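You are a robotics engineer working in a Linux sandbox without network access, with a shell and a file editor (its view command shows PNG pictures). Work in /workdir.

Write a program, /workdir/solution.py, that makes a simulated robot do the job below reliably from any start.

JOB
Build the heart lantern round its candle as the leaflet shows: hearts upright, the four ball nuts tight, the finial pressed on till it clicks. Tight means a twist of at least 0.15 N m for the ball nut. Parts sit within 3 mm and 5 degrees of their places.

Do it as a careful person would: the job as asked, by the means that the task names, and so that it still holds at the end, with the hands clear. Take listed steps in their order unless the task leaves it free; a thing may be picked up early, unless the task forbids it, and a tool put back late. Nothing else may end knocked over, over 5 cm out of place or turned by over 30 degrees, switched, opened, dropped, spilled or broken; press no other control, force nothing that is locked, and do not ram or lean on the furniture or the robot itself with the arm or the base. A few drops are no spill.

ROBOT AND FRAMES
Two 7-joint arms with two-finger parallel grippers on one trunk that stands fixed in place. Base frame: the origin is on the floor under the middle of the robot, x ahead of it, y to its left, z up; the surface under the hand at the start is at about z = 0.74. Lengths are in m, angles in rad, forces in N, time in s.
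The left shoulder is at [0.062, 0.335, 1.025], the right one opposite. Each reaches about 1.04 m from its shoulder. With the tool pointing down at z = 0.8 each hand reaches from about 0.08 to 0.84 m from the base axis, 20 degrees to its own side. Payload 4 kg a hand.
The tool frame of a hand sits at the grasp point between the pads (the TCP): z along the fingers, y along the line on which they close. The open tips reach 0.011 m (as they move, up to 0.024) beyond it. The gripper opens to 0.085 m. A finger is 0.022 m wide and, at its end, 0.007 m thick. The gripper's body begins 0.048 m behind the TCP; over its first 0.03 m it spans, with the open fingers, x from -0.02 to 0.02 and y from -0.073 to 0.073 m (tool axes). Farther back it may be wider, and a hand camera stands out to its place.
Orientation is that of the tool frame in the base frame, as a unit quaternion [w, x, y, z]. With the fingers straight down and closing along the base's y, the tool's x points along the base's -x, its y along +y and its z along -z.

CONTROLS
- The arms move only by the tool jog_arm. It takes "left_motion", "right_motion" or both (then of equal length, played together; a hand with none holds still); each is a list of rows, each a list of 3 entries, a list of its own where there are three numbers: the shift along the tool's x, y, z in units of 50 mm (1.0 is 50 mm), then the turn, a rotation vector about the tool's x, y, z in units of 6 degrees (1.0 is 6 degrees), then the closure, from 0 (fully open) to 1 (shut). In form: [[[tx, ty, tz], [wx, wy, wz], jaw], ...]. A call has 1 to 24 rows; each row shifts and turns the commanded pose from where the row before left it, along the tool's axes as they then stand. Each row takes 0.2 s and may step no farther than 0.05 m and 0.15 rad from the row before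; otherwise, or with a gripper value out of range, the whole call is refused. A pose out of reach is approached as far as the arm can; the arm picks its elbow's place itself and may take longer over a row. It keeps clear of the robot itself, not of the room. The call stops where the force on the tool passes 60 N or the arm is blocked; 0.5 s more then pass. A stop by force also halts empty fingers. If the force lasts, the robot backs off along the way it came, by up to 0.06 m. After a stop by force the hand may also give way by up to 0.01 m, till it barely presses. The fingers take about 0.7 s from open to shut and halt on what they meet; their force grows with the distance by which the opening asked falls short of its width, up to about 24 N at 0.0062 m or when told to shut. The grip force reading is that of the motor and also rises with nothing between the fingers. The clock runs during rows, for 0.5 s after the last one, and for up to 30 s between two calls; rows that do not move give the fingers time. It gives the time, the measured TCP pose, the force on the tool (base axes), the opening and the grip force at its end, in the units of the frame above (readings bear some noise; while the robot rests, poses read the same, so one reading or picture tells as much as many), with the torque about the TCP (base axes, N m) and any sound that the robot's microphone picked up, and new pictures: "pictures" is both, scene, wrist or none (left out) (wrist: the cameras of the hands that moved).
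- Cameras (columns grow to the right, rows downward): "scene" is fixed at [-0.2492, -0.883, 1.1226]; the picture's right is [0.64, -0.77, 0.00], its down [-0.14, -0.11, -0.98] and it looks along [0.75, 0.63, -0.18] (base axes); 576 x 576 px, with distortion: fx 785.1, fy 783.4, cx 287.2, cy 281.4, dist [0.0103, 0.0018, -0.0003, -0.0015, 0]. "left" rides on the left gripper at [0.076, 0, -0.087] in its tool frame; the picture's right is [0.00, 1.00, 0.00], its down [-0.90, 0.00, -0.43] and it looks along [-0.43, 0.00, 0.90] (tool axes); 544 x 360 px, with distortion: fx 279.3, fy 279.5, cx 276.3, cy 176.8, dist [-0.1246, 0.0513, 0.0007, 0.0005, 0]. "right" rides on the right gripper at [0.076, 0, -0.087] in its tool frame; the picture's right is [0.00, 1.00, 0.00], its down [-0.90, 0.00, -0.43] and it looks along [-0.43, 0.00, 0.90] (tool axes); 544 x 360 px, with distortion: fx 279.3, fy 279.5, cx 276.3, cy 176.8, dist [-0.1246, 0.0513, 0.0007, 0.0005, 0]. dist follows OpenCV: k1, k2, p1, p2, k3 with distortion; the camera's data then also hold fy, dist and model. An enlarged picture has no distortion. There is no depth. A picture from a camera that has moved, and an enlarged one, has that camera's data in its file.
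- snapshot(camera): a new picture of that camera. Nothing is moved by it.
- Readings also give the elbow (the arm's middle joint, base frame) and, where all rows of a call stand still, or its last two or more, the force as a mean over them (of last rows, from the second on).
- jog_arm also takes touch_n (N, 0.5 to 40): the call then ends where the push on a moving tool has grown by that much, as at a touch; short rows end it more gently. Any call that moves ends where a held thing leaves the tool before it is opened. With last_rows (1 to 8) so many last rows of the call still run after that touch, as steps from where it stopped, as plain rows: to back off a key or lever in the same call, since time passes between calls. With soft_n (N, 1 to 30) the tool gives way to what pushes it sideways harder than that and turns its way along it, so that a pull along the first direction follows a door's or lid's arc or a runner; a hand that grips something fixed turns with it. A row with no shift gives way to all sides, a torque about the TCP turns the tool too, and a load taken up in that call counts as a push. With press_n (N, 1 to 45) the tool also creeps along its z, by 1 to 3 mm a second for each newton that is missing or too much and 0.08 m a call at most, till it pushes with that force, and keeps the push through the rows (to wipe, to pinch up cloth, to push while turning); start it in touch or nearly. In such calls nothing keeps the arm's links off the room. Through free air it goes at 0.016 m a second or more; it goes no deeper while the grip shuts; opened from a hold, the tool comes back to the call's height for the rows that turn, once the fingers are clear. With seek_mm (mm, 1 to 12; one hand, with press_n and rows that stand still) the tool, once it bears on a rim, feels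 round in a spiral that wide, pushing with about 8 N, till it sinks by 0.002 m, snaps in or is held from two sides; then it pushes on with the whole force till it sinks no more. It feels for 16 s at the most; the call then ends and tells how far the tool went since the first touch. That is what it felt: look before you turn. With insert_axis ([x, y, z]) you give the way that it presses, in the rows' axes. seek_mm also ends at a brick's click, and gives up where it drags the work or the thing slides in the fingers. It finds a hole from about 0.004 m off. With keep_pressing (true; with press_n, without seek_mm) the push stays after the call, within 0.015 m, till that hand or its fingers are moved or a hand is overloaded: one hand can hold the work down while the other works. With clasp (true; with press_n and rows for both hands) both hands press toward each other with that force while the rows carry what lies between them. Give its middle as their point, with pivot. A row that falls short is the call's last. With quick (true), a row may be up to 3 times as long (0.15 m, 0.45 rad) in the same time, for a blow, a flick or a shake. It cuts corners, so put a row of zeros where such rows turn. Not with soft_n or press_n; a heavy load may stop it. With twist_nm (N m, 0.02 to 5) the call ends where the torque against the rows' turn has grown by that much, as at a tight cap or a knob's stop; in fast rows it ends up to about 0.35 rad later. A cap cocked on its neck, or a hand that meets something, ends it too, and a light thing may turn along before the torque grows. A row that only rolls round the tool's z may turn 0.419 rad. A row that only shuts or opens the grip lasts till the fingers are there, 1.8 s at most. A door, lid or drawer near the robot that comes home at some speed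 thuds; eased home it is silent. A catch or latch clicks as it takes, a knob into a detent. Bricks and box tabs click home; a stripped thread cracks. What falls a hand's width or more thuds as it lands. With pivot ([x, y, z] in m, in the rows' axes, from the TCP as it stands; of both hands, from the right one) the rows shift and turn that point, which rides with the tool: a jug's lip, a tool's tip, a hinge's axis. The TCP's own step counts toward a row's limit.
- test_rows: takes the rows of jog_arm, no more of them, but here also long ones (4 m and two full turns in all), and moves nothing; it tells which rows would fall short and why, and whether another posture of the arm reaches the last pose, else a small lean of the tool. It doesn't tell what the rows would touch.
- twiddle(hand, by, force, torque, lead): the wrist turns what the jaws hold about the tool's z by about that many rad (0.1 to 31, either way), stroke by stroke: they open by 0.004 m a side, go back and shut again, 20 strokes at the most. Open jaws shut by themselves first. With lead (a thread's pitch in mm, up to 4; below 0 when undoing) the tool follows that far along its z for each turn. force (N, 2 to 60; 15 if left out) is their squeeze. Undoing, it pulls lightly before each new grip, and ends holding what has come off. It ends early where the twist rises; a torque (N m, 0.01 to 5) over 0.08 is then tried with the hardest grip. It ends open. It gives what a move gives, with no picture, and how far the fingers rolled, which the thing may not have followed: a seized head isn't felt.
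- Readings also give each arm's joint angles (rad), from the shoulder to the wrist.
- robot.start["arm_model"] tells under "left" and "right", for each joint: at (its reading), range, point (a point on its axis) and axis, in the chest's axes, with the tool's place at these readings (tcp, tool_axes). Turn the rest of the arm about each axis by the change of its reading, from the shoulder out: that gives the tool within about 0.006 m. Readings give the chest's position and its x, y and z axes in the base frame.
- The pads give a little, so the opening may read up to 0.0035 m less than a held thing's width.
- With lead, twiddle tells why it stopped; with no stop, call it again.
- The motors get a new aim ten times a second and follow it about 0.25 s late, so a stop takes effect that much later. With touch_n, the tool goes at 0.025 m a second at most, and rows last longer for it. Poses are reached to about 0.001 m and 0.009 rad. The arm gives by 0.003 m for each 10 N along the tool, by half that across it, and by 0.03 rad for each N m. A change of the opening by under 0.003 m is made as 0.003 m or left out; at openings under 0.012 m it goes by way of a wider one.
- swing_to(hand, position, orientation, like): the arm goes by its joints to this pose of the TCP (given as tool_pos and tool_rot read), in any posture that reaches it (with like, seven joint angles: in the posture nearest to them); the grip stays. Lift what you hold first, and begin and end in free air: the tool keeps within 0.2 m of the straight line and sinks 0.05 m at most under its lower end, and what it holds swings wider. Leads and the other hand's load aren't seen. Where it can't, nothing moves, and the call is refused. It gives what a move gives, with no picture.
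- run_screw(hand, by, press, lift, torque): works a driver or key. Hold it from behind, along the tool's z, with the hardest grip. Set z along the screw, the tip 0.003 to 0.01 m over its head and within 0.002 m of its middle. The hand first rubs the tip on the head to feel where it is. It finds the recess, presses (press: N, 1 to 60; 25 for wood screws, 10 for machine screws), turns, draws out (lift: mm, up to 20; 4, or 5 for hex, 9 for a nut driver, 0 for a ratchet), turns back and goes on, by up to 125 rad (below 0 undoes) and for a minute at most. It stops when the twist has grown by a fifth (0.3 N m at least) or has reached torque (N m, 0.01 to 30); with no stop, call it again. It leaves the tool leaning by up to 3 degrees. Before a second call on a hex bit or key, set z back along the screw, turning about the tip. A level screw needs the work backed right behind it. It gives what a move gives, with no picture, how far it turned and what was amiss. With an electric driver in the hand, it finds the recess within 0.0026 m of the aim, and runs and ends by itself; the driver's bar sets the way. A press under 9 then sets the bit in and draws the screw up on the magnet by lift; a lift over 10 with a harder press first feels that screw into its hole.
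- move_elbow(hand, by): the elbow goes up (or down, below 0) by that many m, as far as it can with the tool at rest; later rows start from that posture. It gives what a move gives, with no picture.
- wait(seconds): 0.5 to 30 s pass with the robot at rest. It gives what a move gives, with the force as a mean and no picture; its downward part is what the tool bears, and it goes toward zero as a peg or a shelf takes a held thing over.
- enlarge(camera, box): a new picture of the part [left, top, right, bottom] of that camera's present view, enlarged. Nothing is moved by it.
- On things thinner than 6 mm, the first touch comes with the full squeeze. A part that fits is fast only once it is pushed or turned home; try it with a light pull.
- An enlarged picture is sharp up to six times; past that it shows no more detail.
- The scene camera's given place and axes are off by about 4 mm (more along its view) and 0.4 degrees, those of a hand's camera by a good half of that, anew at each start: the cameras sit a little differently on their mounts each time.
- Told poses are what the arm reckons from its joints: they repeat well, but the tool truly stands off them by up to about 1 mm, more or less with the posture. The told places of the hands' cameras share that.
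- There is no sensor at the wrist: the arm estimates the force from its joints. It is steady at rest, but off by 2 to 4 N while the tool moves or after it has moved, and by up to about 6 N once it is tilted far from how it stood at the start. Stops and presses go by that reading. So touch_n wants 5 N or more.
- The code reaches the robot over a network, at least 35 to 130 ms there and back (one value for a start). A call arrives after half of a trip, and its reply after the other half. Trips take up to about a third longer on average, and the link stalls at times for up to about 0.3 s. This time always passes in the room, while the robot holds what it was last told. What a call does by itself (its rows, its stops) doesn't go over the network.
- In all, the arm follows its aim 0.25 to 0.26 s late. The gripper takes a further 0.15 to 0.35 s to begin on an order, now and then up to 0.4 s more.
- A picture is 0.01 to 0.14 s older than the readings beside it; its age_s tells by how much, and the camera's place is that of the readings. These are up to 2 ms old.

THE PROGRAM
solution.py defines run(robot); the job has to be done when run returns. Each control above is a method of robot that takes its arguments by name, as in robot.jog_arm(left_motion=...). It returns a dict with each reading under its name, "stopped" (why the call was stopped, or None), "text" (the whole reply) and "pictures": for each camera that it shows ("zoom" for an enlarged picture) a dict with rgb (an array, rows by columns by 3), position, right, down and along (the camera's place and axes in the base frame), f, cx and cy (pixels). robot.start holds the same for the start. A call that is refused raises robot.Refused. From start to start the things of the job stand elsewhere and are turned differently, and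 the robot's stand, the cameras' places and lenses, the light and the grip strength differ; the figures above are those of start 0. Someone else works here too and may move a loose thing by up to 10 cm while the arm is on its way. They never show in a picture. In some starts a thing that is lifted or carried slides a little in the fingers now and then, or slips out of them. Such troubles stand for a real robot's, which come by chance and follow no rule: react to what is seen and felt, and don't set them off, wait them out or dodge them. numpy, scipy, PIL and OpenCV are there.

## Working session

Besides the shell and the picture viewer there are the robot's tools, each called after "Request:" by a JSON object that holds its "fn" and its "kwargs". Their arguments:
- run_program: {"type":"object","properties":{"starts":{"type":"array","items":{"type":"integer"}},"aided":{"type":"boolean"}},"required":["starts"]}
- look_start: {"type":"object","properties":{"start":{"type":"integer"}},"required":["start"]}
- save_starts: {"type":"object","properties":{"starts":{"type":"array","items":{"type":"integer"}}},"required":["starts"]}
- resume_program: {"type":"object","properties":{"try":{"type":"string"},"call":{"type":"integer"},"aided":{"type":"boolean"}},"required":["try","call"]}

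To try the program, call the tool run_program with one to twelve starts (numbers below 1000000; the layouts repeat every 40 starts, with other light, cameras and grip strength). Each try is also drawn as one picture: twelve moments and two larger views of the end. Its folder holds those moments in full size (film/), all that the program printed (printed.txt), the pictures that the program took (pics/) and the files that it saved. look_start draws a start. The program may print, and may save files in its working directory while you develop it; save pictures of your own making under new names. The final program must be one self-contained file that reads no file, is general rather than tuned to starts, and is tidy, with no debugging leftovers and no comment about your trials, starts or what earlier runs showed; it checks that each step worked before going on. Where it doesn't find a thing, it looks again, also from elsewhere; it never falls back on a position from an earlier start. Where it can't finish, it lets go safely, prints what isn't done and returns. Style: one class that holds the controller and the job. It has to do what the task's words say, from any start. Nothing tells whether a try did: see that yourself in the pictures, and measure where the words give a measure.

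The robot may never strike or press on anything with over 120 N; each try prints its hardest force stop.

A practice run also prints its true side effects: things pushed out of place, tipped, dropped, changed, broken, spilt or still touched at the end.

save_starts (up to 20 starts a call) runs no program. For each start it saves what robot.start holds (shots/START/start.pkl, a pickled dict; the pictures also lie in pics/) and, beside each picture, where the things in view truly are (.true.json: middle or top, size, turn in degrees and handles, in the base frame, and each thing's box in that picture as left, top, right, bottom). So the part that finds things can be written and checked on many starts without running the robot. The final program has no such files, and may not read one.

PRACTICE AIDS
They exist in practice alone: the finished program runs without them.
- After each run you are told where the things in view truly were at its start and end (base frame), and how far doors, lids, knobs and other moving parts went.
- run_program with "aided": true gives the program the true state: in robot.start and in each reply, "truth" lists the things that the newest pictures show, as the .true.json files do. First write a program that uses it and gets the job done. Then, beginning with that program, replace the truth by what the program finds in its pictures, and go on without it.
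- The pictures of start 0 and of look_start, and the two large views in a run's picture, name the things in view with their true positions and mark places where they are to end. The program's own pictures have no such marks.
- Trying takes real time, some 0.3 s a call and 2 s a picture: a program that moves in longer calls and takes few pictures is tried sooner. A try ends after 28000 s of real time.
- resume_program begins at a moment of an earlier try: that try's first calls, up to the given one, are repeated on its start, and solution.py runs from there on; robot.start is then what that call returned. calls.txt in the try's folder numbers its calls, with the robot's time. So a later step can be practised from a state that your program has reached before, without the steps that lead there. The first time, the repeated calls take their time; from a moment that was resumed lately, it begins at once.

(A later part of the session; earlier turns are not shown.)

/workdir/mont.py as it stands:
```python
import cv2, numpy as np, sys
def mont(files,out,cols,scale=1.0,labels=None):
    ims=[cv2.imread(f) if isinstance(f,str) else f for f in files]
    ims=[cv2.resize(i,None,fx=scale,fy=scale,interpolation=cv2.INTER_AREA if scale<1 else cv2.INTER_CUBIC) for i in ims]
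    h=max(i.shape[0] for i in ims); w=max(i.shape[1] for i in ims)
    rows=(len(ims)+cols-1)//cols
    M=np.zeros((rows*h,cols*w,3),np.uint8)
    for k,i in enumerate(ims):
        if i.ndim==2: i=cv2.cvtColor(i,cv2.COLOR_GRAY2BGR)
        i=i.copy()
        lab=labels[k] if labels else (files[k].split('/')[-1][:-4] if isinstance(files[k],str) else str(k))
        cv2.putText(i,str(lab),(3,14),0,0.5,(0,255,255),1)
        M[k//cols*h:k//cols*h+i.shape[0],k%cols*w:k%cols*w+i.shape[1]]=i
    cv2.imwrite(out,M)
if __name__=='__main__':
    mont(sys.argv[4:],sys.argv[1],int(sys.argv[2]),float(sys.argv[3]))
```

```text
  #533 t963 l  (575.2,-203.3,990.5) y83.5 t34.5 F [-0.5, -0.8, -1.1] Mz 0.12 w49.6 q0.0,-1.9    {'heard': 'thud'}
  TROUBLE #534 finial dropped on purpose at (574.4,-215.0,976.3) y-4.6 t57.7 | fit_finial>hand_over>carry>settle>travel
  RECOVERED finial #535-556 (574.4,-215.0,976.3) y-4.6 t57.7 -> (570.9,-81.3,747.0) y174.0 t87.7
  #601 t1094 r  (528.8,4.3,968.4) y90.9 t1.3 F [0.1, 1.6, 7.9] Mz -0.08 w13.7 q-0.2,0.9  {'press_n': 10, 'seek_mm': 4}  {'the right tool went since the first touch': [-0.0005, -0.0005, 0.0]}
  #609 t1102 r  (529.0,3.8,960.1) y90.3 t0.6 F [-3.3, 2.3, 0.9] Mz 0.07 w13.7 q-0.2,0.9  {'touch_n': 6} STOP 5: touch {'heard': 'snap'}
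DONE
== CKPT end call 615 t 1113.1 real 2015

start 308: the program ran to its end; ended at 699 s after 414 calls; force stops 0; side effects: none; picture: runs/052_start308/film.png
truly, at the start (base frame, m): lantern base middle [0.648, -0.011, 0.749], turned 75.0 degrees; corner post middle [0.713, 0.435, 0.821], turned -85.0 degrees; red heart panel middle [0.713, -0.263, 0.807], turned -88.0 degrees; corner post middle [0.717, 0.377, 0.821], turned -85.0 degrees; pink heart panel middle [0.718, -0.391, 0.807], turned -88.0 degrees; corner post middle [0.722, 0.319, 0.821], turned -85.0 degrees; red heart panel middle [0.663, -0.393, 0.807], turned -88.0 degrees; corner post middle [0.727, 0.261, 0.821], turned -85.0 degrees; pink heart panel middle [0.658, -0.265, 0.807], turned -88.0 degrees; gold candle cup middle [0.625, 0.34, 0.769], turned -85.0 degrees; battery pillar candle middle [0.618, 0.42, 0.799], turned -85.0 degrees; lantern roof middle [0.528, -0.334, 0.787], turned -88.0 degrees; ball nut middle [0.427, 0.396, 0.751], turned 140.0 degrees; ball nut middle [0.563, 0.427, 0.766], turned 24.0 degrees; ball nut middle [0.586, 0.132, 0.751], turned 26.0 degrees; ball nut middle [0.422, 0.047, 0.751], turned -84.0 degrees
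truly, at the end (base frame, m): lantern base middle [0.491, 0.0, 0.749], turned 90.0 degrees; corner post middle [0.436, 0.055, 0.824], turned 90.0 degrees; red heart panel middle [0.713, -0.263, 0.807], turned -88.0 degrees; corner post middle [0.546, 0.055, 0.825], turned -1.0 degrees; pink heart panel middle [0.718, -0.391, 0.807], turned -88.0 degrees; corner post middle [0.546, -0.056, 0.825], turned -90.0 degrees; red heart panel middle [0.663, -0.393, 0.807], turned -88.0 degrees; corner post middle [0.436, -0.055, 0.824], turned 180.0 degrees; pink heart panel middle [0.658, -0.265, 0.807], turned -88.0 degrees; gold candle cup middle [0.492, -0.001, 0.759], turned -31.0 degrees; battery pillar candle middle [0.492, -0.001, 0.793], turned -145.0 degrees; lantern roof middle [0.491, 0.001, 0.905], turned -90.0 degrees; ball nut middle [0.427, 0.396, 0.751], turned 140.0 degrees; ball nut middle [0.563, 0.427, 0.766], turned 24.0 degrees; ball nut middle [0.53, 0.362, 0.766], turned 40.0 degrees; ball nut middle [0.459, 0.17, 0.751], turned -54.0 degrees
{'cup': [0.44], 'candle': [None], 'post': [None, None, None, None], 'roof': [0.18], 'finial': [0.71]}
  #114 t197 l  (541.3,128.7,927.2) y-10.8 t0.2 F [1.2, -0.2, 0.0] Mz 0.0 w67.3 q0.1,-0.2    {'heard': 'thud'}
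  TROUBLE #115 cup dropped on purpose at (541.0,129.5,890.0) y-55.5 t0.1 | fit_part>insert>carry>settle>travel
  fit13 mouth_side #135 (582.0,134.8,771.5) y162.3 t89.9 d [0.  0.  3.6] q0.39
  RECOVERED cup #116-135 (541.0,129.6,904.5) y-55.5 t0.1 -> (586.4,148.6,767.8) y-17.7 t89.9
  RECOVERED cup #150-168 (627.0,320.0,769.5) y135.0 t0.0 -> (627.2,319.8,769.5) y0.0 t0.0
  #282 t475 r  (511.0,-186.3,992.4) y1.3 t0.2 F [0.3, 0.6, -2.0] Mz 0.14 w54.3 q-0.1,-0.3    {'heard': 'thud'}
  TROUBLE #283 roof dropped on purpose at (511.2,-186.3,955.0) y1.3 t0.1 | fit_part>insert>carry>settle>travel
  RECOVERED roof #284-302 (511.2,-186.3,955.0) y1.3 t0.1 -> (520.3,-261.4,770.0) y1.4 t0.0
  #344 t581 r  (498.5,50.1,1018.0) y70.3 t9.8 F [0.3, 0.5, -0.8] Mz 0.15 w27.6 q0.1,0.7    {'heard': 'thud'}
  TROUBLE #345 finial dropped on purpose at (497.9,50.8,1013.0) y70.5 t9.7 | fit_finial>insert>carry>settle>travel
  RECOVERED finial #346-366 (497.9,50.8,1013.0) y70.5 t9.7 -> (413.8,186.4,747.0) y-48.0 t87.7
  #409 t691 r  (493.2,0.4,949.6) y90.5 t1.1 F [-2.0, -2.2, 25.7] Mz 0.01 w13.7 q0.1,1.0  {'press_n': 26}  {'heard': 'snap'}
DONE
== CKPT end call 414 t 699.4 real 1215

start 309: the program ran to its end; ended at 697 s after 441 calls; force stops 0; side effects: none; picture: runs/052_start309/film.png
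truly, at the start (base frame, m): lantern base middle [0.59, 0.075, 0.749], turned -133.0 degrees; corner post middle [0.617, 0.5, 0.821], turned -77.0 degrees; red heart panel middle [0.665, -0.127, 0.807], turned -81.0 degrees; corner post middle [0.63, 0.444, 0.821], turned -77.0 degrees; pink heart panel middle [0.686, -0.253, 0.807], turned -81.0 degrees; corner post middle [0.644, 0.387, 0.821], turned -77.0 degrees; red heart panel middle [0.632, -0.262, 0.807], turned -81.0 degrees; corner post middle [0.657, 0.331, 0.821], turned -77.0 degrees; pink heart panel middle [0.61, -0.136, 0.807], turned -81.0 degrees; gold candle cup middle [0.545, 0.394, 0.769], turned -77.0 degrees; battery pillar candle middle [0.526, 0.471, 0.799], turned -77.0 degrees; lantern roof middle [0.491, -0.221, 0.787], turned -81.0 degrees; ball nut middle [0.429, 0.572, 0.751], turned 115.0 degrees; ball nut middle [0.456, 0.367, 0.766], turned 24.0 degrees; ball nut middle [0.493, 0.586, 0.751], turned -103.0 degrees; ball nut middle [0.536, 0.209, 0.751], turned 57.0 degrees
truly, at the end (base frame, m): lantern base middle [0.49, 0.011, 0.749], turned -90.0 degrees; corner post middle [0.435, 0.066, 0.824], turned 89.0 degrees; red heart panel middle [0.665, -0.127, 0.807], turned -81.0 degrees; corner post middle [0.545, 0.066, 0.824], turned 0.0 degrees; pink heart panel middle [0.686, -0.253, 0.807], turned -81.0 degrees; corner post middle [0.545, -0.044, 0.824], turned -91.0 degrees; red heart panel middle [0.632, -0.262, 0.807], turned -81.0 degrees; corner post middle [0.434, -0.043, 0.824], turned 179.0 degrees; pink heart panel middle [0.611, -0.136, 0.807], turned -81.0 degrees; gold candle cup middle [0.49, 0.011, 0.759], turned -17.0 degrees; battery pillar candle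 middle [0.49, 0.011, 0.793], turned -138.0 degrees; lantern roof middle [0.498, -0.166, 0.787], turned 102.0 degrees; ball nut middle [0.429, 0.572, 0.751], turned 115.0 degrees; ball nut middle [0.456, 0.367, 0.766], turned 24.0 degrees; ball nut middle [0.493, 0.586, 0.751], turned -103.0 degrees; ball nut middle [0.536, 0.209, 0.751], turned 57.0 degrees
{'cup': [0.9], 'candle': [None], 'post': [None, 0.42, None, None], 'roof': [0.76], 'finial': [0.62]}
  #88 t154 l  (489.8,9.8,926.4) y-29.8 t0.1 F [0.5, -0.1, -0.6] Mz 0.06 w66.3 q-0.1,-0.2    {'heard': 'thud'}
  TROUBLE #89 cup dropped on purpose at (490.3,10.3,890.0) y0.1 t0.0 | fit_part>insert>carry>settle>travel
  fit10 mouth_side #108 (489.0,8.7,732.6) y-36.2 t5.7 d [-1.2  0.3 -0.1] q0.15
  RECOVERED cup #90-117 (490.3,10.3,904.5) y0.1 t0.0 -> (522.5,118.7,754.5) y0.0 t0.0
  fit14 sight #129 (492.0,9.9,770.1) y0.0 t1.1 d [ 1.9 -0.8  0.2] q0.48
  SIGHT #129 cup [ 0.5 -0.3  5.7] 0.6deg q0.94
  #178 t297 l  (585.6,133.8,1030.1) y-84.4 t0.1 F [-0.4, -0.3, -0.1] Mz 0.16 w32.0 q-0.5,0.9    {'heard': 'thud'}
  TROUBLE #179 post dropped on purpose at (585.4,134.6,890.0) y95.2 t0.0 | fit_part>insert>carry>settle>travel
  RECOVERED post #180-198 (585.5,134.6,966.5) y95.2 t0.0 -> (574.5,102.1,749.7) y1.8 t89.7
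  RECOVERED post #226-245 (625.0,340.0,831.5) y-165.0 t0.0 -> (624.7,339.3,831.5) y13.9 t0.0
  TROUBLE #314 roof dropped on purpose at (490.5,9.3,955.0) y0.2 t0.0 | fit_part>insert>carry>settle>travel
  TROUBLE #434 the roof wasn't found again | regroup>regroup>_recover>recover>hunt
GAVE UP in the roof
== CKPT trouble call 437 t 690.9 real 1102
== CKPT end call 441 t 697.1 real 1108

start 310: the program ran to its end; ended at 638 s after 343 calls; force stops 0; side effects: none; picture: runs/052_start310/film.png
truly, at the start (base frame, m): lantern base middle [0.637, -0.098, 0.749], turned 80.0 degrees; corner post middle [0.733, 0.338, 0.821], turned -93.0 degrees; red heart panel middle [0.753, -0.285, 0.807], turned -83.0 degrees; corner post middle [0.73, 0.28, 0.821], turned -93.0 degrees; pink heart panel middle [0.768, -0.412, 0.807], turned -83.0 degrees; corner post middle [0.728, 0.222, 0.821], turned -93.0 degrees; red heart panel middle [0.713, -0.419, 0.807], turned -83.0 degrees; corner post middle [0.725, 0.164, 0.821], turned -93.0 degrees; pink heart panel middle [0.699, -0.291, 0.807], turned -83.0 degrees; gold candle cup middle [0.634, 0.255, 0.769], turned -93.0 degrees; battery pillar candle middle [0.571, 0.075, 0.784], turned 99.0 degrees; lantern roof middle [0.575, -0.37, 0.787], turned -83.0 degrees; ball nut middle [0.584, 0.406, 0.751], turned 93.0 degrees; ball nut middle [0.595, 0.175, 0.766], turned 37.0 degrees; ball nut middle [0.669, 0.055, 0.751], turned -160.0 degrees; ball nut middle [0.508, 0.087, 0.751], turned 69.0 degrees
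truly, at the end (base frame, m): lantern base middle [0.528, 0.001, 0.749], turned 90.0 degrees; corner post middle [0.733, 0.338, 0.821], turned -93.0 degrees; red heart panel middle [0.753, -0.285, 0.807], turned -83.0 degrees; corner post middle [0.73, 0.28, 0.821], turned -93.0 degrees; pink heart panel middle [0.768, -0.412, 0.807], turned -83.0 degrees; corner post middle [0.622, -0.026, 0.749], turned 179.0 degrees; red heart panel middle [0.713, -0.419, 0.807], turned -83.0 degrees; corner post middle [0.472, -0.054, 0.824], turned -180.0 degrees; pink heart panel middle [0.699, -0.291, 0.807], turned -83.0 degrees; gold candle cup middle [0.528, 0.001, 0.759], turned 100.0 degrees; battery pillar candle middle [0.528, 0.0, 0.793], turned 99.0 degrees; lantern roof middle [0.575, -0.37, 0.787], turned -83.0 degrees; ball nut middle [0.584, 0.406, 0.751], turned 93.0 degrees; ball nut middle [0.595, 0.175, 0.766], turned 37.0 degrees; ball nut middle [0.587, 0.321, 0.766], turned -100.0 degrees; ball nut middle [0.537, 0.2, 0.766], turned 55.0 degrees
{'cup': [0.26], 'candle': [None], 'post': [None, 0.54, 0.66, 0.83], 'roof': [0.75], 'finial': [0.7]}
  fit6 spot #68 (670.5,53.9,749.0) y0.0 t0.0 d [0. 0. 0.] q0.00
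  TROUBLE #68 the nut isn't where it was | put_aside>shift>take>grasp>spot
  RECOVERED nut #69-87 (670.0,55.0,749.0) y0.0 t0.0 -> (714.3,15.5,749.0) y0.0 t0.0
  TROUBLE #137 cup dropped on purpose at (573.4,108.8,890.0) y-0.0 t0.0 | fit_part>insert>carry>settle>travel
  RECOVERED cup #138-165 (573.3,108.8,904.5) y-0.0 t0.0 -> (699.5,44.2,754.5) y0.0 t0.0
  #224 t381 l  (619.1,12.6,1029.9) y-90.6 t0.3 F [0.3, 0.9, -2.5] Mz -0.09 w32.1 q-0.2,1.0    {'heard': 'thud'}
  TROUBLE #225 post dropped on purpose at (618.8,13.4,890.0) y89.3 t0.1 | fit_part>insert>carry>settle>travel
  RECOVERED post #226-244 (618.8,13.4,966.5) y89.3 t0.1 -> (632.0,17.9,748.7) y-19.0 t89.8
  #276 t489 l  (564.1,225.4,1101.4) y-60.8 t29.2 F [-1.0, 0.8, -1.5] Mz -0.4 w35.1 q0.5,1.0    {'left hand out of reach, approached as far as the arm can': 'row 7 (row 7: joint 6 at its end (1 is at the shoulder); short by 0.009 m and 0.0 rad)'}
  #277 t490 l  (561.4,224.5,1103.7) y-59.5 t29.0 F [-1.5, -0.2, -1.7] Mz -0.29 w35.1 q0.6,1.0    {'left hand out of reach, approached as far as the arm can': 'row 1 (row 1: joint 6 at its end (1 is at the shoulder); short by 0.008 m and 0.052 rad)'}
  RECOVERED post #275-299 (537.0,270.0,831.5) y-150.0 t0.0 -> (537.9,269.9,831.5) y-60.6 t0.0
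  #309 t565 l  (572.2,21.8,1030.3) y54.4 t0.3 F [-0.9, 0.6, -2.6] Mz -0.22 w32.1 q0.5,-1.3    {'heard': 'thud'}
  TROUBLE #310 post dropped on purpose at (572.1,21.8,891.6) y54.4 t0.2 | fit_part>insert>carry>settle>travel
  RECOVERED post #311-331 (571.9,21.8,968.1) y54.4 t0.2 -> (621.7,-25.1,749.0) y-0.5 t89.8
  TROUBLE #331 there is no room or reach to take the post | turn_over>stage>shift>take>grasp
  TROUBLE #332 there is no room or reach to take the post | turn_over>stage>shift>take>grasp
  TROUBLE #333 there is no room or reach to take the post | turn_over>stage>shift>take>grasp
  TROUBLE #334 there is no room or reach to take the post | turn_over>stage>shift>take>grasp
  TROUBLE #335 there is no room or reach to take the post | turn_over>stage>shift>take>grasp
  TROUBLE #336 there is no room or reach to take the post | turn_over>stage>shift>take>grasp
GAVE UP in post 2
== CKPT trouble call 339 t 610.5 real 1075
== CKPT end call 343 t 638.0 real 1085

start 311: the program ran to its end; ended at 607 s after 378 calls; force stops 1, the hardest at 88 N; side effects: lantern base on the floor; lantern post on the floor; lantern post on the floor; lantern roof on the floor; lantern post is still touched; picture: runs/052_start311/film.png
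truly, at the start (base frame, m): lantern base middle [0.578, 0.088, 0.749], turned 180.0 degrees; corner post middle [0.666, 0.494, 0.821], turned -94.0 degrees; red heart panel middle [0.665, -0.144, 0.807], turned -83.0 degrees; corner post middle [0.662, 0.436, 0.821], turned -94.0 degrees; pink heart panel middle [0.68, -0.271, 0.807], turned -83.0 degrees; corner post middle [0.659, 0.378, 0.821], turned -94.0 degrees; red heart panel middle [0.626, -0.278, 0.807], turned -83.0 degrees; corner post middle [0.655, 0.32, 0.821], turned -94.0 degrees; pink heart panel middle [0.61, -0.151, 0.807], turned -83.0 degrees; gold candle cup middle [0.566, 0.413, 0.769], turned -94.0 degrees; battery pillar candle middle [0.571, 0.493, 0.799], turned -94.0 degrees; lantern roof middle [0.487, -0.23, 0.787], turned -83.0 degrees; ball nut middle [0.547, 0.222, 0.751], turned 79.0 degrees; ball nut middle [0.382, 0.322, 0.751], turned -173.0 degrees; ball nut middle [0.39, 0.49, 0.75], turned -26.0 degrees; ball nut middle [0.375, 0.098, 0.751], turned 141.0 degrees
truly, at the end (base frame, m): red heart panel middle [0.665, -0.144, 0.807], turned -83.0 degrees; pink heart panel middle [0.68, -0.271, 0.807], turned -83.0 degrees; corner post middle [0.699, -0.035, 0.749], turned 123.0 degrees; red heart panel middle [0.626, -0.278, 0.807], turned -83.0 degrees; corner post middle [0.243, -0.067, 0.024], turned -13.0 degrees; pink heart panel middle [0.61, -0.151, 0.807], turned -83.0 degrees; lantern roof middle [0.59, 0.015, 0.053], turned 179.0 degrees; ball nut middle [0.547, 0.222, 0.751], turned 79.0 degrees; ball nut middle [0.382, 0.322, 0.751], turned -173.0 degrees; ball nut middle [0.39, 0.49, 0.75], turned -26.0 degrees; ball nut middle [0.479, 0.349, 0.766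], turned 171.0 degrees; heart finial middle [0.489, -0.001, 0.747], turned -44.0 degrees; post board middle [0.561, 0.413, 0.747], turned -94.0 degrees; panel board middle [0.549, -0.223, 0.755], turned -83.0 degrees
{'cup': [0.42], 'candle': [None], 'post': [None, None, None, None], 'roof': [None], 'finial': [0.66]}
  #85 t144 l  (531.6,189.8,927.8) y-3.1 t0.2 F [-1.1, 0.7, -0.5] Mz 0.01 w66.4 q0.1,-0.2    {'heard': 'thud'}
  TROUBLE #86 cup dropped on purpose at (530.3,190.7,890.0) y-48.6 t0.1 | fit_part>insert>carry>settle>travel
  RECOVERED cup #87-106 (530.3,190.7,904.5) y-48.6 t0.1 -> (535.2,281.5,760.3) y11.6 t12.4
  fit13 mouth_side #138 (571.3,351.7,744.8) y32.0 t0.7 d [ 1.1 -0.2 -0. ] q0.31
  RECOVERED cup #119-147 (571.0,350.0,769.5) y60.0 t0.0 -> (570.2,352.1,769.5) y0.0 t0.0
  SIGHT #193 post [-0.6 -0.1  5.6] 0.1deg q0.71
  SIGHT #195 post [ 1.2  1.6 12.7] 0.7deg q0.90
  SIGHT #234 post [-0.1 -0.2 10.7] 0.1deg q0.83
  TROUBLE #249 the left hand didn't get to its place | insert>carry>settle>travel>travel
  SIGHT #255 post [-2.2  4.2 18.6] 1.9deg q0.88
  #301 t482 l  (610.4,330.7,920.7) y45.3 t0.2 F [-0.8, -1.5, -1.7] Mz 0.05 w48.7 q0.0,-0.8    {'heard': 'thud'}
  TROUBLE #302 finial dropped on purpose at (610.4,330.2,902.0) y135.3 t87.6 | shift>set_down>carry>settle>travel
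  RECOVERED finial #303-321 (610.4,330.2,902.0) y135.3 t87.6 -> (528.3,251.0,747.0) y-8.1 t87.7
  #367 t593 r  (511.2,-4.9,898.8) y84.9 t2.0 F [1.6, 0.4, -2.6] Mz -0.16 w13.7 q-0.1,0.8  {'press_n': 45} STOP 3: the force on the tool passed its limit at 88 N (the readings are from after the stop) 
  #368 t596 r  (512.6,-2.3,840.0) y85.0 t2.0 F [1.8, -1.1, 0.5] Mz -0.17 w13.7 q-0.1,0.8  {'press_n': 45}  {'heard': 'thud, thud, thud, thud'}
  TROUBLE #371 the finial didn't click | run>stretch>attempt>advance>fit_finial
GAVE UP in the finial
== CKPT trouble call 374 t 599.4 real 1047
== CKPT end call 378 t 607.2 real 1066
```

```bash
cd /workdir
grep -n "#2[2-6][0-9] \|#3[3-7][0-9] " runs/052_start311/log.txt | cut -c1-220 | sed -n 1,200p | awk 'NR>=14' | head -130
```

```text
263:  fit39 spot #233 (498.8,-0.5,740.0) y-0.3 t0.0 d [-0.1 -0.1  0. ] q0.93
264:  fit40 sight #234 (556.4,55.1,766.2) y179.4 t1.5 d [ 2.3  0.1 -3.5] q0.76
265:  fit41 sight #234 (554.0,55.3,759.0) y179.4 t0.2 d [-0.1  0.3  0.1] q0.83
266:  SIGHT #234 post [-0.1 -0.2 10.7] 0.1deg q0.83
267:  #235 t384 l  (555.2,53.9,912.6) y-0.5 t0.2 F [-1.4, 1.4, -1.5] Mz 0.09 w17.9 q-0.2,-0.6    
268:  #236 t385 l  (555.0,53.7,897.4) y-0.5 t0.2 F [-1.1, 0.1, 4.9] Mz 0.09 w17.9 q-0.2,-0.6  {'touch_n': 15}  
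269:  #237 t386 l  (555.1,53.6,893.9) y-0.2 t0.2 F [0.9, 0.5, -0.3] Mz 0.11 w35.3 q-0.2,-0.6    
270:  #238 t388 l  (554.6,53.8,945.3) y-0.2 t0.2 F [-0.5, 0.4, -1.7] Mz 0.04 w35.3 q-0.2,-0.6    
272:  #239 t391 l  (666.7,495.4,944.0) y86.2 t0.2 F [-0.7, -0.4, -0.8] Mz 0.08 w35.3 q0.2,-1.2    
273:  #240 t392 l  (666.7,494.8,943.0) y86.2 t0.2 F [-1.3, -0.2, -0.9] Mz 0.11 w35.3 q0.2,-1.2    
275:  fit42 spot #241 (667.2,493.6,743.0) y86.6 t0.0 d [-0.2 -0.   0. ] q0.90
276:  #242 t394 l  (667.0,493.0,926.7) y86.7 t0.2 F [-0.2, 0.7, 0.7] Mz 0.03 w35.3 q0.2,-1.2    
277:  #243 t396 l  (667.3,493.2,883.0) y86.7 t0.2 F [-1.3, 0.3, -0.8] Mz 0.04 w35.3 q0.2,-1.2  {'touch_n': 8.0}  
278:  #244 t398 l  (667.1,493.7,883.1) y86.7 t0.1 F [-1.0, -1.1, 0.5] Mz 0.06 w17.9 q0.2,-1.2    
279:  #245 t399 l  (666.8,493.5,899.0) y86.7 t0.3 F [0.2, 0.4, -1.8] Mz -0.01 w17.9 q0.2,-1.2    
280:  #246 t401 l  (666.9,493.3,1030.0) y86.7 t0.3 F [-1.0, 0.3, -0.5] Mz 0.15 w17.9 q0.2,-1.2    
281:  #247 t406 l  (445.3,53.3,1029.2) y-90.2 t0.2 F [0.6, 0.5, -1.3] Mz 0.04 w17.9 q-0.6,0.7    
282:  #248 t407 l  (445.3,53.6,1029.0) y-90.0 t0.2 F [0.7, 0.5, -1.4] Mz 0.03 w17.9 q-0.6,0.7    
283:  #249 t409 l  (446.6,52.2,917.7) y-90.0 t0.5 F [-1.4, 0.7, 17.1] Mz -0.02 w17.9 q-0.5,0.7    
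284:  TROUBLE #249 the left hand didn't get to its place | insert>carry>settle>travel>travel
286:  #251 t410 l  (445.5,53.6,928.6) y-90.0 t0.2 F [-1.6, -0.3, -0.7] Mz 0.19 w17.9 q-0.5,0.7    
287:  #252 t411 l  (443.9,54.7,937.8) y-90.5 t0.1 F [0.1, -0.9, -1.7] Mz 0.04 w17.9 q-0.6,0.7    
288:  #253 t412 l  (445.0,53.9,915.6) y-90.6 t0.1 F [-0.4, -0.2, 9.9] Mz -0.03 w17.9 q-0.5,0.7    
290:  fit43 spot #254 (499.2,-0.9,740.0) y-0.5 t0.0 d [ 0.4 -0.4  0. ] q0.99
291:  fit44 sight #255 (442.2,52.4,772.3) y-90.6 t1.6 d [-3.6 -0.9 -3.2] q0.72
292:  fit45 sight #255 (441.7,55.6,756.8) y-90.7 t1.9 d [-4.1  1.   1.2] q0.88
293:  SIGHT #255 post [-2.2  4.2 18.6] 1.9deg q0.88
294:  #256 t415 l  (443.5,55.6,923.4) y-90.3 t2.0 F [-1.6, -0.8, -1.5] Mz 0.03 w17.9 q-0.5,0.7    
295:  fit46 sight #257 (444.0,54.8,765.8) y-90.3 t0.2 d [ 0.4 -0.1  1.1] q0.92
296:  fit47 sight #257 (444.0,54.8,765.8) y-90.3 t0.2 d [ 0.4 -0.1  0.6] q0.92
297:  SIGHT #257 post [ 0.1 -0.4 -1.1] 0.2deg q0.92
298:  #258 t416 l  (444.2,55.6,920.1) y-90.3 t2.0 F [-1.4, 0.9, -0.3] Mz 0.1 w17.9 q-0.5,0.7    
299:  #259 t418 l  (445.1,55.1,914.8) y-90.3 t2.0 F [-0.8, 0.2, 1.5] Mz 0.12 w17.9 q-0.5,0.7  {'touch_n': 15} STOP 4: touch 
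300:  #260 t419 l  (443.6,55.5,927.4) y-90.3 t2.0 F [0.5, -0.4, -0.6] Mz 0.0 w17.9 q-0.5,0.7    
301:  #261 t420 l  (444.4,55.0,927.9) y-90.3 t2.0 F [-1.1, 0.4, -0.4] Mz -0.03 w17.9 q-0.5,0.7    
303:  fit48 spot #262 (496.0,-7.2,740.0) y-4.9 t0.0 d [ 0.4 -0.3  0. ] q0.81
304:  fit49 sight #263 (443.8,56.6,770.6) y-90.3 t1.0 d [-1.1  2.8  0.2] q0.94
305:  fit50 sight #263 (443.8,56.6,770.6) y-90.3 t1.0 d [-1.1 -0.5  0.7] q0.94
306:  SIGHT #263 post [-2.7  1.1 -0.3] 1.2deg q0.94
307:  #264 t422 l  (444.8,53.1,927.6) y-94.9 t2.6 F [0.0, 0.5, -0.4] Mz 0.04 w17.9 q-0.6,0.7    
308:  fit51 sight #265 (445.4,53.3,770.0) y-94.9 t0.4 d [ 0.  -0.1  0.1] q0.95
309:  fit52 sight #265 (445.4,53.3,769.8) y-94.9 t0.3 d [-0.  -0.7  0.6] q0.95
310:  SIGHT #265 post [ 0.1 -0.  -0.1] 0.0deg q0.95
311:  #266 t424 l  (445.2,51.9,918.9) y-94.9 t2.6 F [-0.9, 0.4, 0.4] Mz 0.1 w17.9 q-0.6,0.7    
312:  #267 t425 l  (445.0,51.9,903.1) y-94.9 t2.6 F [-0.4, 0.5, 5.6] Mz 0.05 w17.9 q-0.6,0.7  {'touch_n': 15}  
313:  #268 t427 l  (444.8,51.9,903.1) y-94.9 t2.6 F [-0.2, -0.3, 1.2] Mz 0.06 w35.3 q-0.6,0.7    
314:  #269 t428 l  (443.4,54.2,950.5) y-94.9 t2.8 F [-0.9, 0.6, -0.8] Mz 0.01 w35.3 q-0.6,0.8    
380:  #330 t523 l  (668.5,360.5,922.8) y0.1 t0.4 F [-1.2, 0.7, -0.8] Mz 0.03 w16.0 q0.1,0.1    
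381:  #331 t525 l  (668.0,359.9,802.1) y0.1 t0.4 F [-2.3, -0.3, 0.3] Mz 0.06 w16.0 q0.1,0.1    
382:  #332 t527 l  (668.4,360.0,782.4) y0.1 t0.4 F [0.7, -0.3, 1.3] Mz 0.0 w16.0 q0.1,0.1  {'touch_n': 5} STOP 6: touch 
383:  #333 t528 l  (668.5,359.9,782.4) y0.1 t0.4 F [0.6, -0.3, 1.3] Mz -0.01 w26.3 q0.1,0.1    
384:  #334 t530 l  (668.4,360.1,831.9) y0.1 t0.4 F [-1.1, 0.6, -1.1] Mz 0.06 w26.3 q0.1,0.1    
385:  #335 t531 l  (668.0,360.1,839.4) y0.1 t0.4 F [-0.4, 0.1, -0.8] Mz 0.08 w46.8 q0.1,0.1    
386:  #336 t532 l  (640.3,359.8,839.7) y0.1 t0.1 F [-0.1, 0.7, 0.1] Mz 0.03 w46.8 q0.1,0.1    
388:  fit60 spot #337 (641.0,360.1,762.0) y-90.6 t87.7 d [-0.   0.1  0. ] q0.95
389:  #338 t533 l  (641.2,361.0,804.8) y-0.3 t0.0 F [-1.5, 0.7, -1.1] Mz 0.12 w46.5 q0.1,0.1    
390:  #339 t535 l  (641.4,360.8,779.2) y-0.3 t0.1 F [-1.5, -0.2, 1.1] Mz 0.05 w46.5 q0.1,0.1  {'touch_n': 8.0}  
391:  #340 t536 l  (641.5,360.9,779.7) y-0.3 t0.0 F [-1.5, -0.2, 1.2] Mz 0.05 w36.1 q0.1,0.1    
392:  #341 t538 l  (641.6,360.6,791.0) y-0.5 t0.0 F [-0.6, 0.7, -1.3] Mz -0.09 w36.1 q0.1,0.1    
393:  #342 t539 l  (641.2,360.6,927.6) y-0.3 t0.0 F [0.1, -0.5, 0.5] Mz 0.12 w36.1 q0.1,0.1    
394:  #343 t544 l  (519.4,257.7,926.9) y90.6 t46.2 F [2.1, 1.2, -1.4] Mz -0.1 w36.1 q0.1,-0.8    
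395:  #344 t546 l  (519.2,257.6,847.0) y90.5 t46.0 F [-1.6, 0.1, -2.2] Mz 0.39 w36.1 q0.1,-0.6    
396:  fit61 sight #345 (518.8,244.1,834.1) y-0.4 t46.5 d [-0.7 -0.2 -0.5] q0.84
397:  fit62 sight #345 (518.8,244.2,834.1) y-0.4 t46.7 d [-0.7 -0.4 -0.3] q0.83
398:  SIGHT #345 finial [ 0.3 -0.7  0.5] 0.6deg q0.84
399:  #346 t550 r  (517.8,212.0,1081.0) y-0.2 t46.4 F [0.8, -0.8, -1.5] Mz 0.38 w28.3 q-0.1,-0.3    
400:  #347 t553 r  (518.9,212.2,867.3) y-0.2 t46.5 F [1.8, -1.3, -1.0] Mz 0.45 w28.3 q-0.3,0.1    
401:  #348 t555 r  (519.2,241.1,840.1) y-0.2 t46.4 F [2.5, -1.6, -0.6] Mz 0.11 w28.3 q-0.3,0.1  {'touch_n': 8.0}  
402:  #349 t557 r  (519.1,240.1,839.9) y-0.3 t46.7 F [2.3, -1.3, -1.5] Mz 0.06 w13.7 q-0.3,0.2    
403:  #350 t559 l  (518.2,259.1,848.9) y90.5 t46.1 F [0.3, 0.0, -1.0] Mz 0.12 w45.9 q0.1,-0.6    
404:  #351 t561 l  (519.1,294.0,882.0) y90.5 t46.1 F [-0.2, -0.6, -2.9] Mz 0.11 w45.9 q0.2,-0.6    
405:  #352 t563 l  (518.7,293.8,1079.9) y90.5 t46.1 F [-0.1, 1.0, -2.0] Mz 0.16 w45.9 q0.2,-1.0    
406:  #353 t567 l  (449.5,384.1,1079.4) y0.1 t0.4 F [-0.4, -1.3, -0.8] Mz 0.02 w45.9 q0.0,0.1    
407:  #354 t570 r  (518.5,240.1,1021.0) y-0.4 t46.8 F [2.8, -0.5, -1.6] Mz 0.33 w13.7 q-0.2,-0.2    
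408:  #355 t575 r  (495.9,-6.9,1019.5) y85.1 t0.1 F [0.3, -0.3, 0.2] Mz 0.0 w13.7 q-0.1,0.8    
409:  #356 t576 r  (496.2,-6.4,979.5) y84.9 t0.2 F [1.2, 0.1, -0.6] Mz 0.1 w13.7 q-0.1,0.8    
411:  fit63 spot #357 (506.1,-8.3,888.0) y-5.1 t0.0 d [-0.5 -0.4  0. ] q0.54
412:  fit64 sight #358 (496.1,-8.4,972.6) y84.8 t1.0 d [-0.1 -1.3 -0.7] q1.00
413:  fit65 sight #358 (496.2,-7.8,973.1) y84.8 t1.8 d [ 0.  -0.5 -0.8] q1.00
414:  SIGHT #358 finial [-1.3  0.1  0.7] 1.2deg q1.00
415:  #359 t578 r  (506.4,-6.6,980.2) y84.9 t1.2 F [-0.5, -0.9, -0.9] Mz 0.15 w13.7 q-0.1,0.8    
416:  fit66 sight #360 (506.3,-7.9,973.3) y84.7 t0.2 d [-0.  0. -0.] q1.00
417:  fit67 sight #360 (506.3,-7.9,973.3) y84.7 t0.2 d [-0.  0. -0.] q1.00
418:  SIGHT #360 finial [ 0. -0.  0.] 0.1deg q1.00
419:  #361 t580 r  (506.0,-6.6,972.4) y84.9 t1.2 F [0.5, -0.5, -0.4] Mz 0.09 w13.7 q-0.1,0.8    
420:  #362 t581 r  (506.5,-6.9,952.8) y84.9 t1.2 F [0.1, -0.8, 0.8] Mz 0.04 w13.7 q-0.1,0.8  {'touch_n': 6}  
421:  #363 t584 r  (512.9,-6.1,944.1) y84.7 t2.4 F [6.4, -1.5, 16.8] Mz 0.03 w14.0 q-0.1,0.8  {'press_n': 18}  
422:  #364 t586 r  (515.6,-5.4,929.9) y84.6 t2.9 F [9.3, -1.1, 21.5] Mz 0.01 w14.0 q-0.1,0.8  {'press_n': 26}  
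423:  #365 t589 r  (517.8,-4.0,925.6) y84.5 t3.7 F [10.9, -1.1, 30.2] Mz -0.25 w14.0 q-0.1,0.8  {'press_n': 32}  
424:  #366 t592 r  (518.4,-2.4,915.7) y84.6 t3.9 F [9.9, -0.5, 33.2] Mz -0.13 w13.7 q-0.1,0.8  {'press_n': 38}  
425:  #367 t593 r  (511.2,-4.9,898.8) y84.9 t2.0 F [1.6, 0.4, -2.6] Mz -0.16 w13.7 q-0.1,0.8  {'press_n': 45} STOP 3: the force on the tool passed its limit at 88 N (the readings are from after the stop) 
426:  #368 t596 r  (512.6,-2.3,840.0) y85.0 t2.0 F [1.8, -1.1, 0.5] Mz -0.17 w13.7 q-0.1,0.8  {'press_n': 45}  {'heard': 'thud, thud, thud, thud'}
427:  #369 t596 r  (512.7,-2.3,842.2) y85.0 t2.1 F [1.1, 0.1, -2.3] Mz -0.05 w13.7 q-0.1,0.8    
428:  #370 t598 r  (512.8,-2.3,842.2) y85.0 t2.1 F [1.2, 0.0, -2.3] Mz -0.03 w29.7 q-0.1,0.8    
429:  #371 t599 r  (511.3,-3.8,892.1) y85.0 t2.1 F [0.7, -0.2, -1.5] Mz -0.07 w29.7 q-0.1,0.8    
430:  TROUBLE #371 the finial didn't click | run>stretch>attempt>advance>fit_finial
432:  #375 t601 l  (449.9,384.3,1079.9) y0.2 t0.4 F [0.1, -0.8, 0.1] Mz 0.0 w45.9 q0.0,0.1    
433:  #376 t602 l  (449.9,384.3,1079.9) y0.2 t0.4 F [0.1, -0.8, 0.0] Mz 0.0 w45.9 q0.0,0.1    
434:  #377 t604 r  (510.5,-3.9,1079.1) y85.0 t2.1 F [1.7, -0.1, -1.8] Mz -0.09 w29.7 q-0.1,0.8    
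435:  #378 t607 r  (448.4,-384.8,1079.0) y-0.2 t0.4 F [0.6, 0.6, -0.8] Mz -0.22 w29.7 q0.3,0.2    
```

View /workdir/runs/052_start311/film.png

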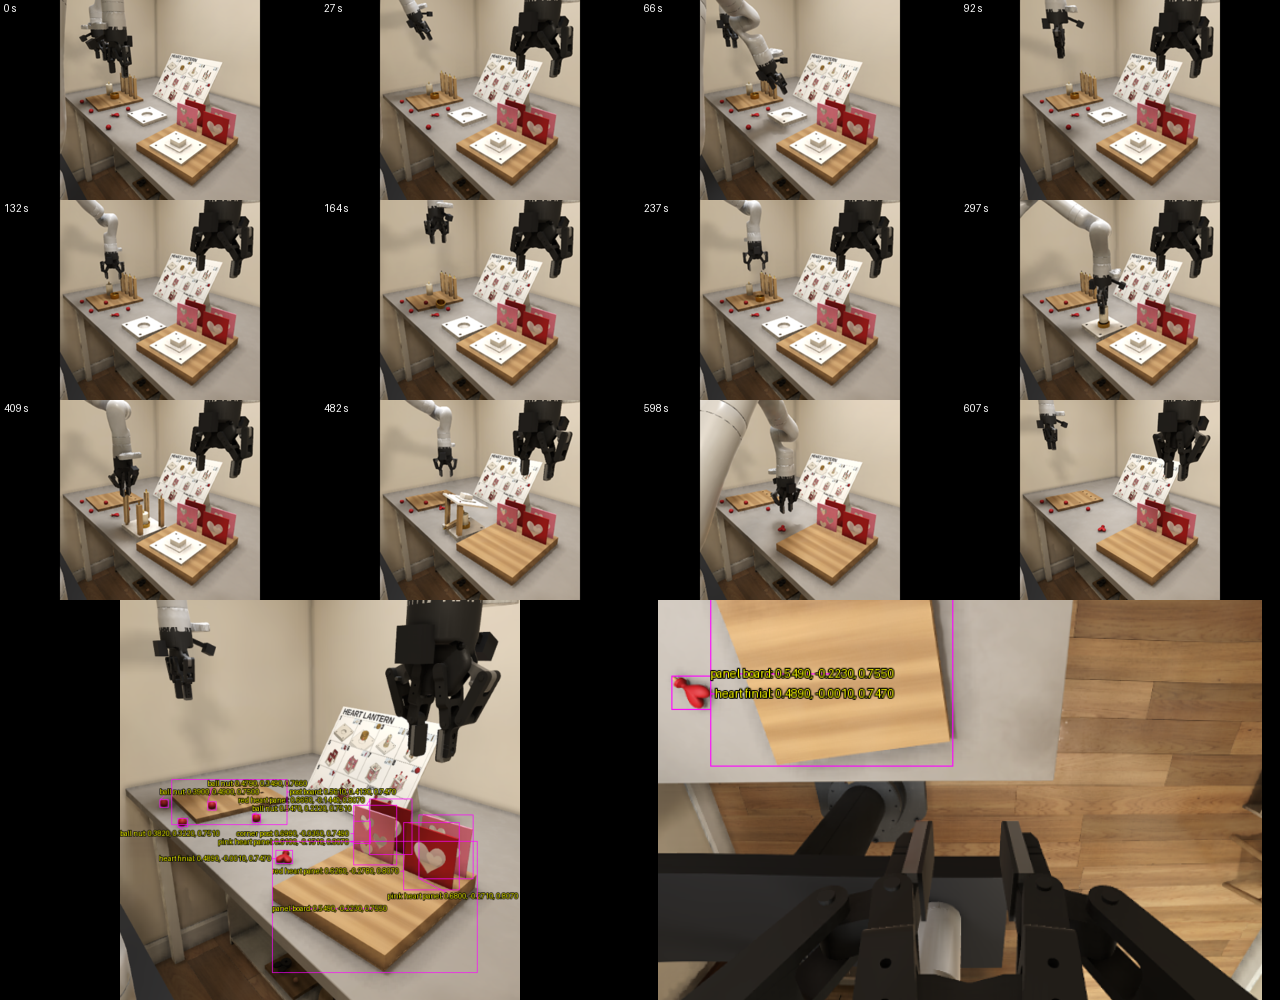

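```bash
cd /workdir && sed -n 314,350p runs/052_start311/log.txt | cut -c1-200; ls runs/052_start311/ | grep -i "fit05[3-9]\|fit04[3-9]"; ls runs/052_start311/film
```

```text
  #269 t428 l  (443.4,54.2,950.5) y-94.9 t2.8 F [-0.9, 0.6, -0.8] Mz 0.01 w35.3 q-0.6,0.8    
== CKPT post_4 call 269 t 428.5 real 717
  #270 t430 l  (442.9,53.6,1079.8) y-94.9 t2.8 F [0.4, -0.4, -0.3] Mz 0.06 w35.3 q-0.6,0.8    
  #271 t434 l  (449.1,384.6,1080.0) y0.2 t0.1 F [-0.3, -0.9, 0.4] Mz 0.04 w35.3 q-0.1,0.1    
  #272 t436 r  (508.4,-88.2,1080.0) y0.1 t0.3 F [0.2, -1.1, -0.6] Mz 0.02 w85.1 q0.1,-0.5    
  #273 t438 r  (508.7,-88.3,939.7) y0.1 t0.3 F [0.5, 0.0, -0.1] Mz -0.03 w85.1 q0.1,-0.5    
  locate base 0.89 (496.0,-7.2,740.0) y-4.9 t0.0
  fit53 spot #274 (495.8,-6.8,740.0) y-4.9 t0.0 d [-0.2  0.4  0. ] q0.94
  #275 t440 r  (491.3,-227.8,939.7) y6.2 t0.2 F [0.4, -0.5, -0.9] Mz 0.15 w56.3 q0.1,-0.1    
  #276 t442 r  (491.3,-227.8,868.3) y6.2 t0.2 F [0.6, 0.1, -0.3] Mz -0.17 w56.3 q0.1,-0.1    
  locate roof 0.94 (487.4,-229.2,770.0) y6.0 t0.0
  fit54 spot #277 (487.3,-229.8,770.0) y6.7 t0.0 d [-0.1 -0.6  0. ] q1.00
  #278 t444 r  (487.5,-229.1,832.3) y6.7 t0.2 F [0.4, 0.8, -0.3] Mz -0.15 w56.3 q0.1,-0.0    
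  #279 t445 r  (488.3,-229.2,807.0) y6.7 t0.1 F [0.2, -0.9, -0.1] Mz 0.06 w56.0 q0.1,-0.0  {'touch_n': 8.0}  
  #280 t447 r  (488.3,-229.4,807.1) y6.7 t0.0 F [0.5, -0.9, -0.9] Mz 0.11 w40.0 q0.1,-0.0    
  #281 t448 r  (487.7,-229.3,819.6) y6.7 t0.0 F [1.1, -0.3, -2.8] Mz 0.12 w40.0 q0.1,-0.0    
  #282 t450 r  (487.1,-229.7,991.9) y6.7 t0.0 F [0.4, -1.1, -2.2] Mz -0.17 w40.0 q0.1,-0.1    
  #283 t452 r  (496.4,-6.1,992.2) y-4.9 t0.4 F [0.3, 0.2, -1.2] Mz 0.08 w40.0 q0.1,-0.7    
  #284 t454 r  (496.6,-6.1,951.9) y-4.9 t0.3 F [1.2, -0.9, -1.9] Mz -0.11 w40.0 q0.1,-0.7    
  fit55 sight #285 (495.9,-6.5,914.7) y-4.9 t0.2 d [ 0.3  0.1 -0.2] q0.93
  fit56 sight #285 (495.9,-6.5,914.7) y-4.9 t0.2 d [0.3 0.1 0.4] q0.93
  SIGHT #285 roof [ 0.3 -0.1  0.2] 0.1deg q0.93
  #286 t456 r  (496.5,-6.4,944.1) y-4.9 t0.3 F [-0.1, -0.2, 0.0] Mz 0.06 w40.0 q0.1,-0.7    
  #287 t458 r  (497.6,-6.3,922.7) y-4.8 t0.3 F [1.0, -0.5, 4.8] Mz -0.24 w40.0 q0.1,-0.7  {'touch_n': 10}  
  #288 t459 r  (497.5,-6.3,922.6) y-4.8 t0.4 F [0.9, 0.4, -0.1] Mz -0.19 w56.3 q0.1,-0.7    
  #289 t461 r  (496.4,-6.5,969.1) y-4.8 t0.5 F [0.9, -1.0, -1.2] Mz -0.15 w56.3 q0.1,-0.7    
== CKPT the_roof call 289 t 460.7 real 775
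  #290 t463 r  (496.0,-6.4,1079.6) y-4.8 t0.4 F [1.4, 0.2, -0.2] Mz -0.05 w56.3 q0.1,-0.7    
  #291 t466 r  (449.9,-384.9,1078.8) y0.1 t0.4 F [1.0, 0.9, -2.1] Mz -0.11 w56.3 q0.2,0.2    
  #292 t468 l  (473.4,198.5,1079.7) y-20.0 t0.4 F [-0.1, 0.6, -0.8] Mz 0.02 w46.5 q-0.3,-0.0    
  #293 t471 l  (473.6,198.9,823.2) y-20.0 t0.2 F [-1.1, 0.4, 1.0] Mz 0.16 w46.5 q-0.2,-0.2    
  locate finial 0.96 (472.3,197.3,747.0) y70.0 t87.7
  fit57 spot #294 (472.5,196.9,747.0) y69.4 t87.7 d [ 0.2 -0.3  0. ] q0.94
  #295 t472 l  (472.4,197.1,790.2) y-20.5 t0.2 F [-1.8, 0.3, 0.9] Mz 0.04 w46.5 q-0.2,-0.2    
  #296 t474 l  (472.2,197.6,765.4) y-20.4 t0.2 F [-0.4, -0.8, 1.2] Mz -0.01 w46.5 q-0.2,-0.2  {'touch_n': 8.0}  
  #297 t476 l  (472.3,197.5,765.7) y-20.4 t0.3 F [-0.4, -0.6, 1.5] Mz 0.0 w35.3 q-0.2,-0.2    
  #298 t477 l  (472.0,196.9,777.5) y-20.5 t0.3 F [-0.5, 0.2, -1.0] Mz -0.06 w35.3 q-0.2,-0.2    
fit043_spot.jpg
fit044_sight.jpg
fit045_sight.jpg
fit046_sight.jpg
fit047_sight.jpg
fit048_spot.jpg
fit049_sight.jpg
fit053_spot.jpg
fit054_spot.jpg
fit055_sight.jpg
fit056_sight.jpg
fit057_spot.jpg
fit058_confirm.jpg
fit059_spot.jpg
00_0s.png
01_27s.png
02_66s.png
03_92s.png
04_132s.png
05_164s.png
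06_237s.png
07_297s.png
08_409s.png
09_482s.png
10_598s.png
11_607s.png
```

```bash
cd /workdir/runs/052_start311 && python3 /workdir/mont.py /workdir/v/a.png 3 0.6 fit043_spot.jpg fit048_spot.jpg fit053_spot.jpg fit055_sight.jpg fit063_spot.jpg film/09_482s.png; sed -n 225,262p log.txt | cut -c1-170
```

```text
  #203 t334 l  (443.8,-56.0,920.8) y0.1 t1.0 F [0.3, -0.7, 0.2] Mz 0.09 w17.9 q-0.2,-0.9    
  #204 t336 l  (444.0,-56.4,904.4) y0.1 t1.2 F [-0.9, 0.5, 6.6] Mz 0.16 w17.9 q-0.1,-0.9  {'touch_n': 15}  
  #205 t338 l  (443.9,-56.3,904.4) y0.1 t1.0 F [-0.2, -0.1, 2.1] Mz 0.15 w35.3 q-0.1,-0.9    
  #206 t339 l  (444.2,-56.3,952.4) y0.1 t1.0 F [-0.7, -0.2, -2.2] Mz 0.01 w35.3 q-0.2,-0.9    
== CKPT post_1 call 206 t 338.9 real 500
  #207 t343 l  (659.9,377.6,951.0) y-94.0 t0.4 F [0.0, 0.4, 0.1] Mz -0.02 w35.3 q-0.5,1.5    
  #208 t344 l  (660.3,377.7,942.2) y-94.0 t0.4 F [-1.3, -0.2, 0.5] Mz 0.01 w35.3 q-0.5,1.5    
  locate post 0.78 (659.8,378.2,743.0) y86.1 t0.0
  fit34 spot #209 (659.6,378.3,743.0) y86.4 t0.0 d [-0.2  0.1  0. ] q0.95
  #210 t345 l  (659.2,378.7,925.5) y-93.6 t0.2 F [-0.1, -0.8, 0.7] Mz 0.05 w35.3 q-0.5,1.5    
  #211 t348 l  (659.5,378.5,881.5) y-93.6 t0.3 F [-1.3, 0.0, 0.7] Mz 0.22 w35.3 q-0.5,1.5  {'touch_n': 8.0}  
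  #212 t349 l  (659.4,378.6,881.5) y-93.6 t0.3 F [-1.4, 0.0, 0.7] Mz 0.23 w17.9 q-0.5,1.5    
  #213 t350 l  (659.5,377.9,898.1) y-93.6 t0.2 F [0.3, -1.0, -1.4] Mz 0.08 w17.9 q-0.5,1.5    
  #214 t352 l  (659.4,378.0,1027.7) y-93.6 t0.2 F [-0.4, -0.4, 0.1] Mz 0.13 w17.9 q-0.5,1.6    
  #215 t355 l  (553.9,-56.2,1027.0) y-90.2 t0.1 F [0.1, 0.9, -0.1] Mz 0.13 w17.9 q-0.4,0.8    
  #216 t357 l  (554.0,-55.8,907.6) y-90.2 t0.1 F [-1.0, -0.8, -0.8] Mz -0.01 w17.9 q-0.5,0.7    
  locate base 0.98 (499.0,-0.7,740.0) y-0.3 t0.0
  fit35 spot #217 (498.9,-0.3,740.0) y-0.2 t0.0 d [-0.1  0.3  0. ] q1.00
  fit36 sight #218 (554.5,-56.5,769.0) y89.5 t0.3 d [ 0.6 -0.4 -0.3] q0.84
  fit37 sight #218 (554.5,-56.5,769.0) y89.5 t0.3 d [ 0.6 -0.4 -0.3] q0.84
  SIGHT #218 post [ 0.4 -0.6  0.3] 0.5deg q0.84
  #219 t359 l  (553.7,-55.5,900.3) y-90.2 t0.1 F [-0.5, 0.3, 0.1] Mz 0.06 w17.9 q-0.5,0.7    
  #220 t360 l  (553.9,-55.6,884.7) y-90.2 t0.2 F [-2.3, -1.1, 5.2] Mz 0.08 w17.9 q-0.5,0.7  {'touch_n': 15}  
  #221 t362 l  (553.7,-55.7,884.7) y-90.2 t0.2 F [-1.1, -1.3, 0.5] Mz 0.09 w35.3 q-0.5,0.7    
  #222 t364 l  (553.9,-56.2,932.6) y-90.2 t0.2 F [1.3, 0.5, -1.1] Mz 0.15 w35.3 q-0.5,0.7    
== CKPT post_2 call 222 t 363.7 real 557
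  #223 t365 l  (553.6,-55.7,942.1) y-90.2 t0.2 F [-0.1, 0.8, -1.9] Mz 0.17 w35.3 q-0.5,0.7    
  #224 t368 l  (663.2,436.1,941.9) y-93.7 t0.2 F [-2.2, -0.5, 0.7] Mz 0.09 w35.3 q-0.5,1.6    
  locate post 0.80 (663.6,436.2,743.0) y86.1 t0.0
  fit38 spot #225 (663.3,436.3,743.0) y86.4 t0.0 d [-0.2  0.1  0. ] q0.95
  #226 t370 l  (663.5,436.6,926.1) y-93.8 t0.3 F [-0.1, -1.0, 0.9] Mz 0.16 w35.3 q-0.5,1.6    
  #227 t372 l  (663.3,436.2,882.2) y-93.8 t0.3 F [0.2, 0.1, 1.7] Mz 0.16 w35.3 q-0.5,1.6  {'touch_n': 8.0}  
  #228 t373 l  (663.2,436.1,882.8) y-93.8 t0.4 F [0.2, 1.0, 2.4] Mz 0.09 w17.9 q-0.5,1.6    
  #229 t375 l  (663.4,435.9,898.2) y-93.8 t0.2 F [-2.0, -0.4, -1.1] Mz 0.04 w17.9 q-0.5,1.6    
  #230 t376 l  (662.8,435.8,1030.5) y-93.8 t0.4 F [-0.3, -0.6, -0.5] Mz -0.03 w17.9 q-0.5,1.7    
  #231 t380 l  (553.9,53.7,1029.9) y-0.5 t0.2 F [-0.4, 0.4, 0.3] Mz 0.09 w17.9 q-0.2,-0.6    
  #232 t382 l  (553.6,54.4,909.2) y-0.5 t0.2 F [-0.5, 0.2, 0.6] Mz 0.07 w17.9 q-0.2,-0.6    
  locate base 0.83 (498.9,-0.3,740.0) y-0.2 t0.0
```

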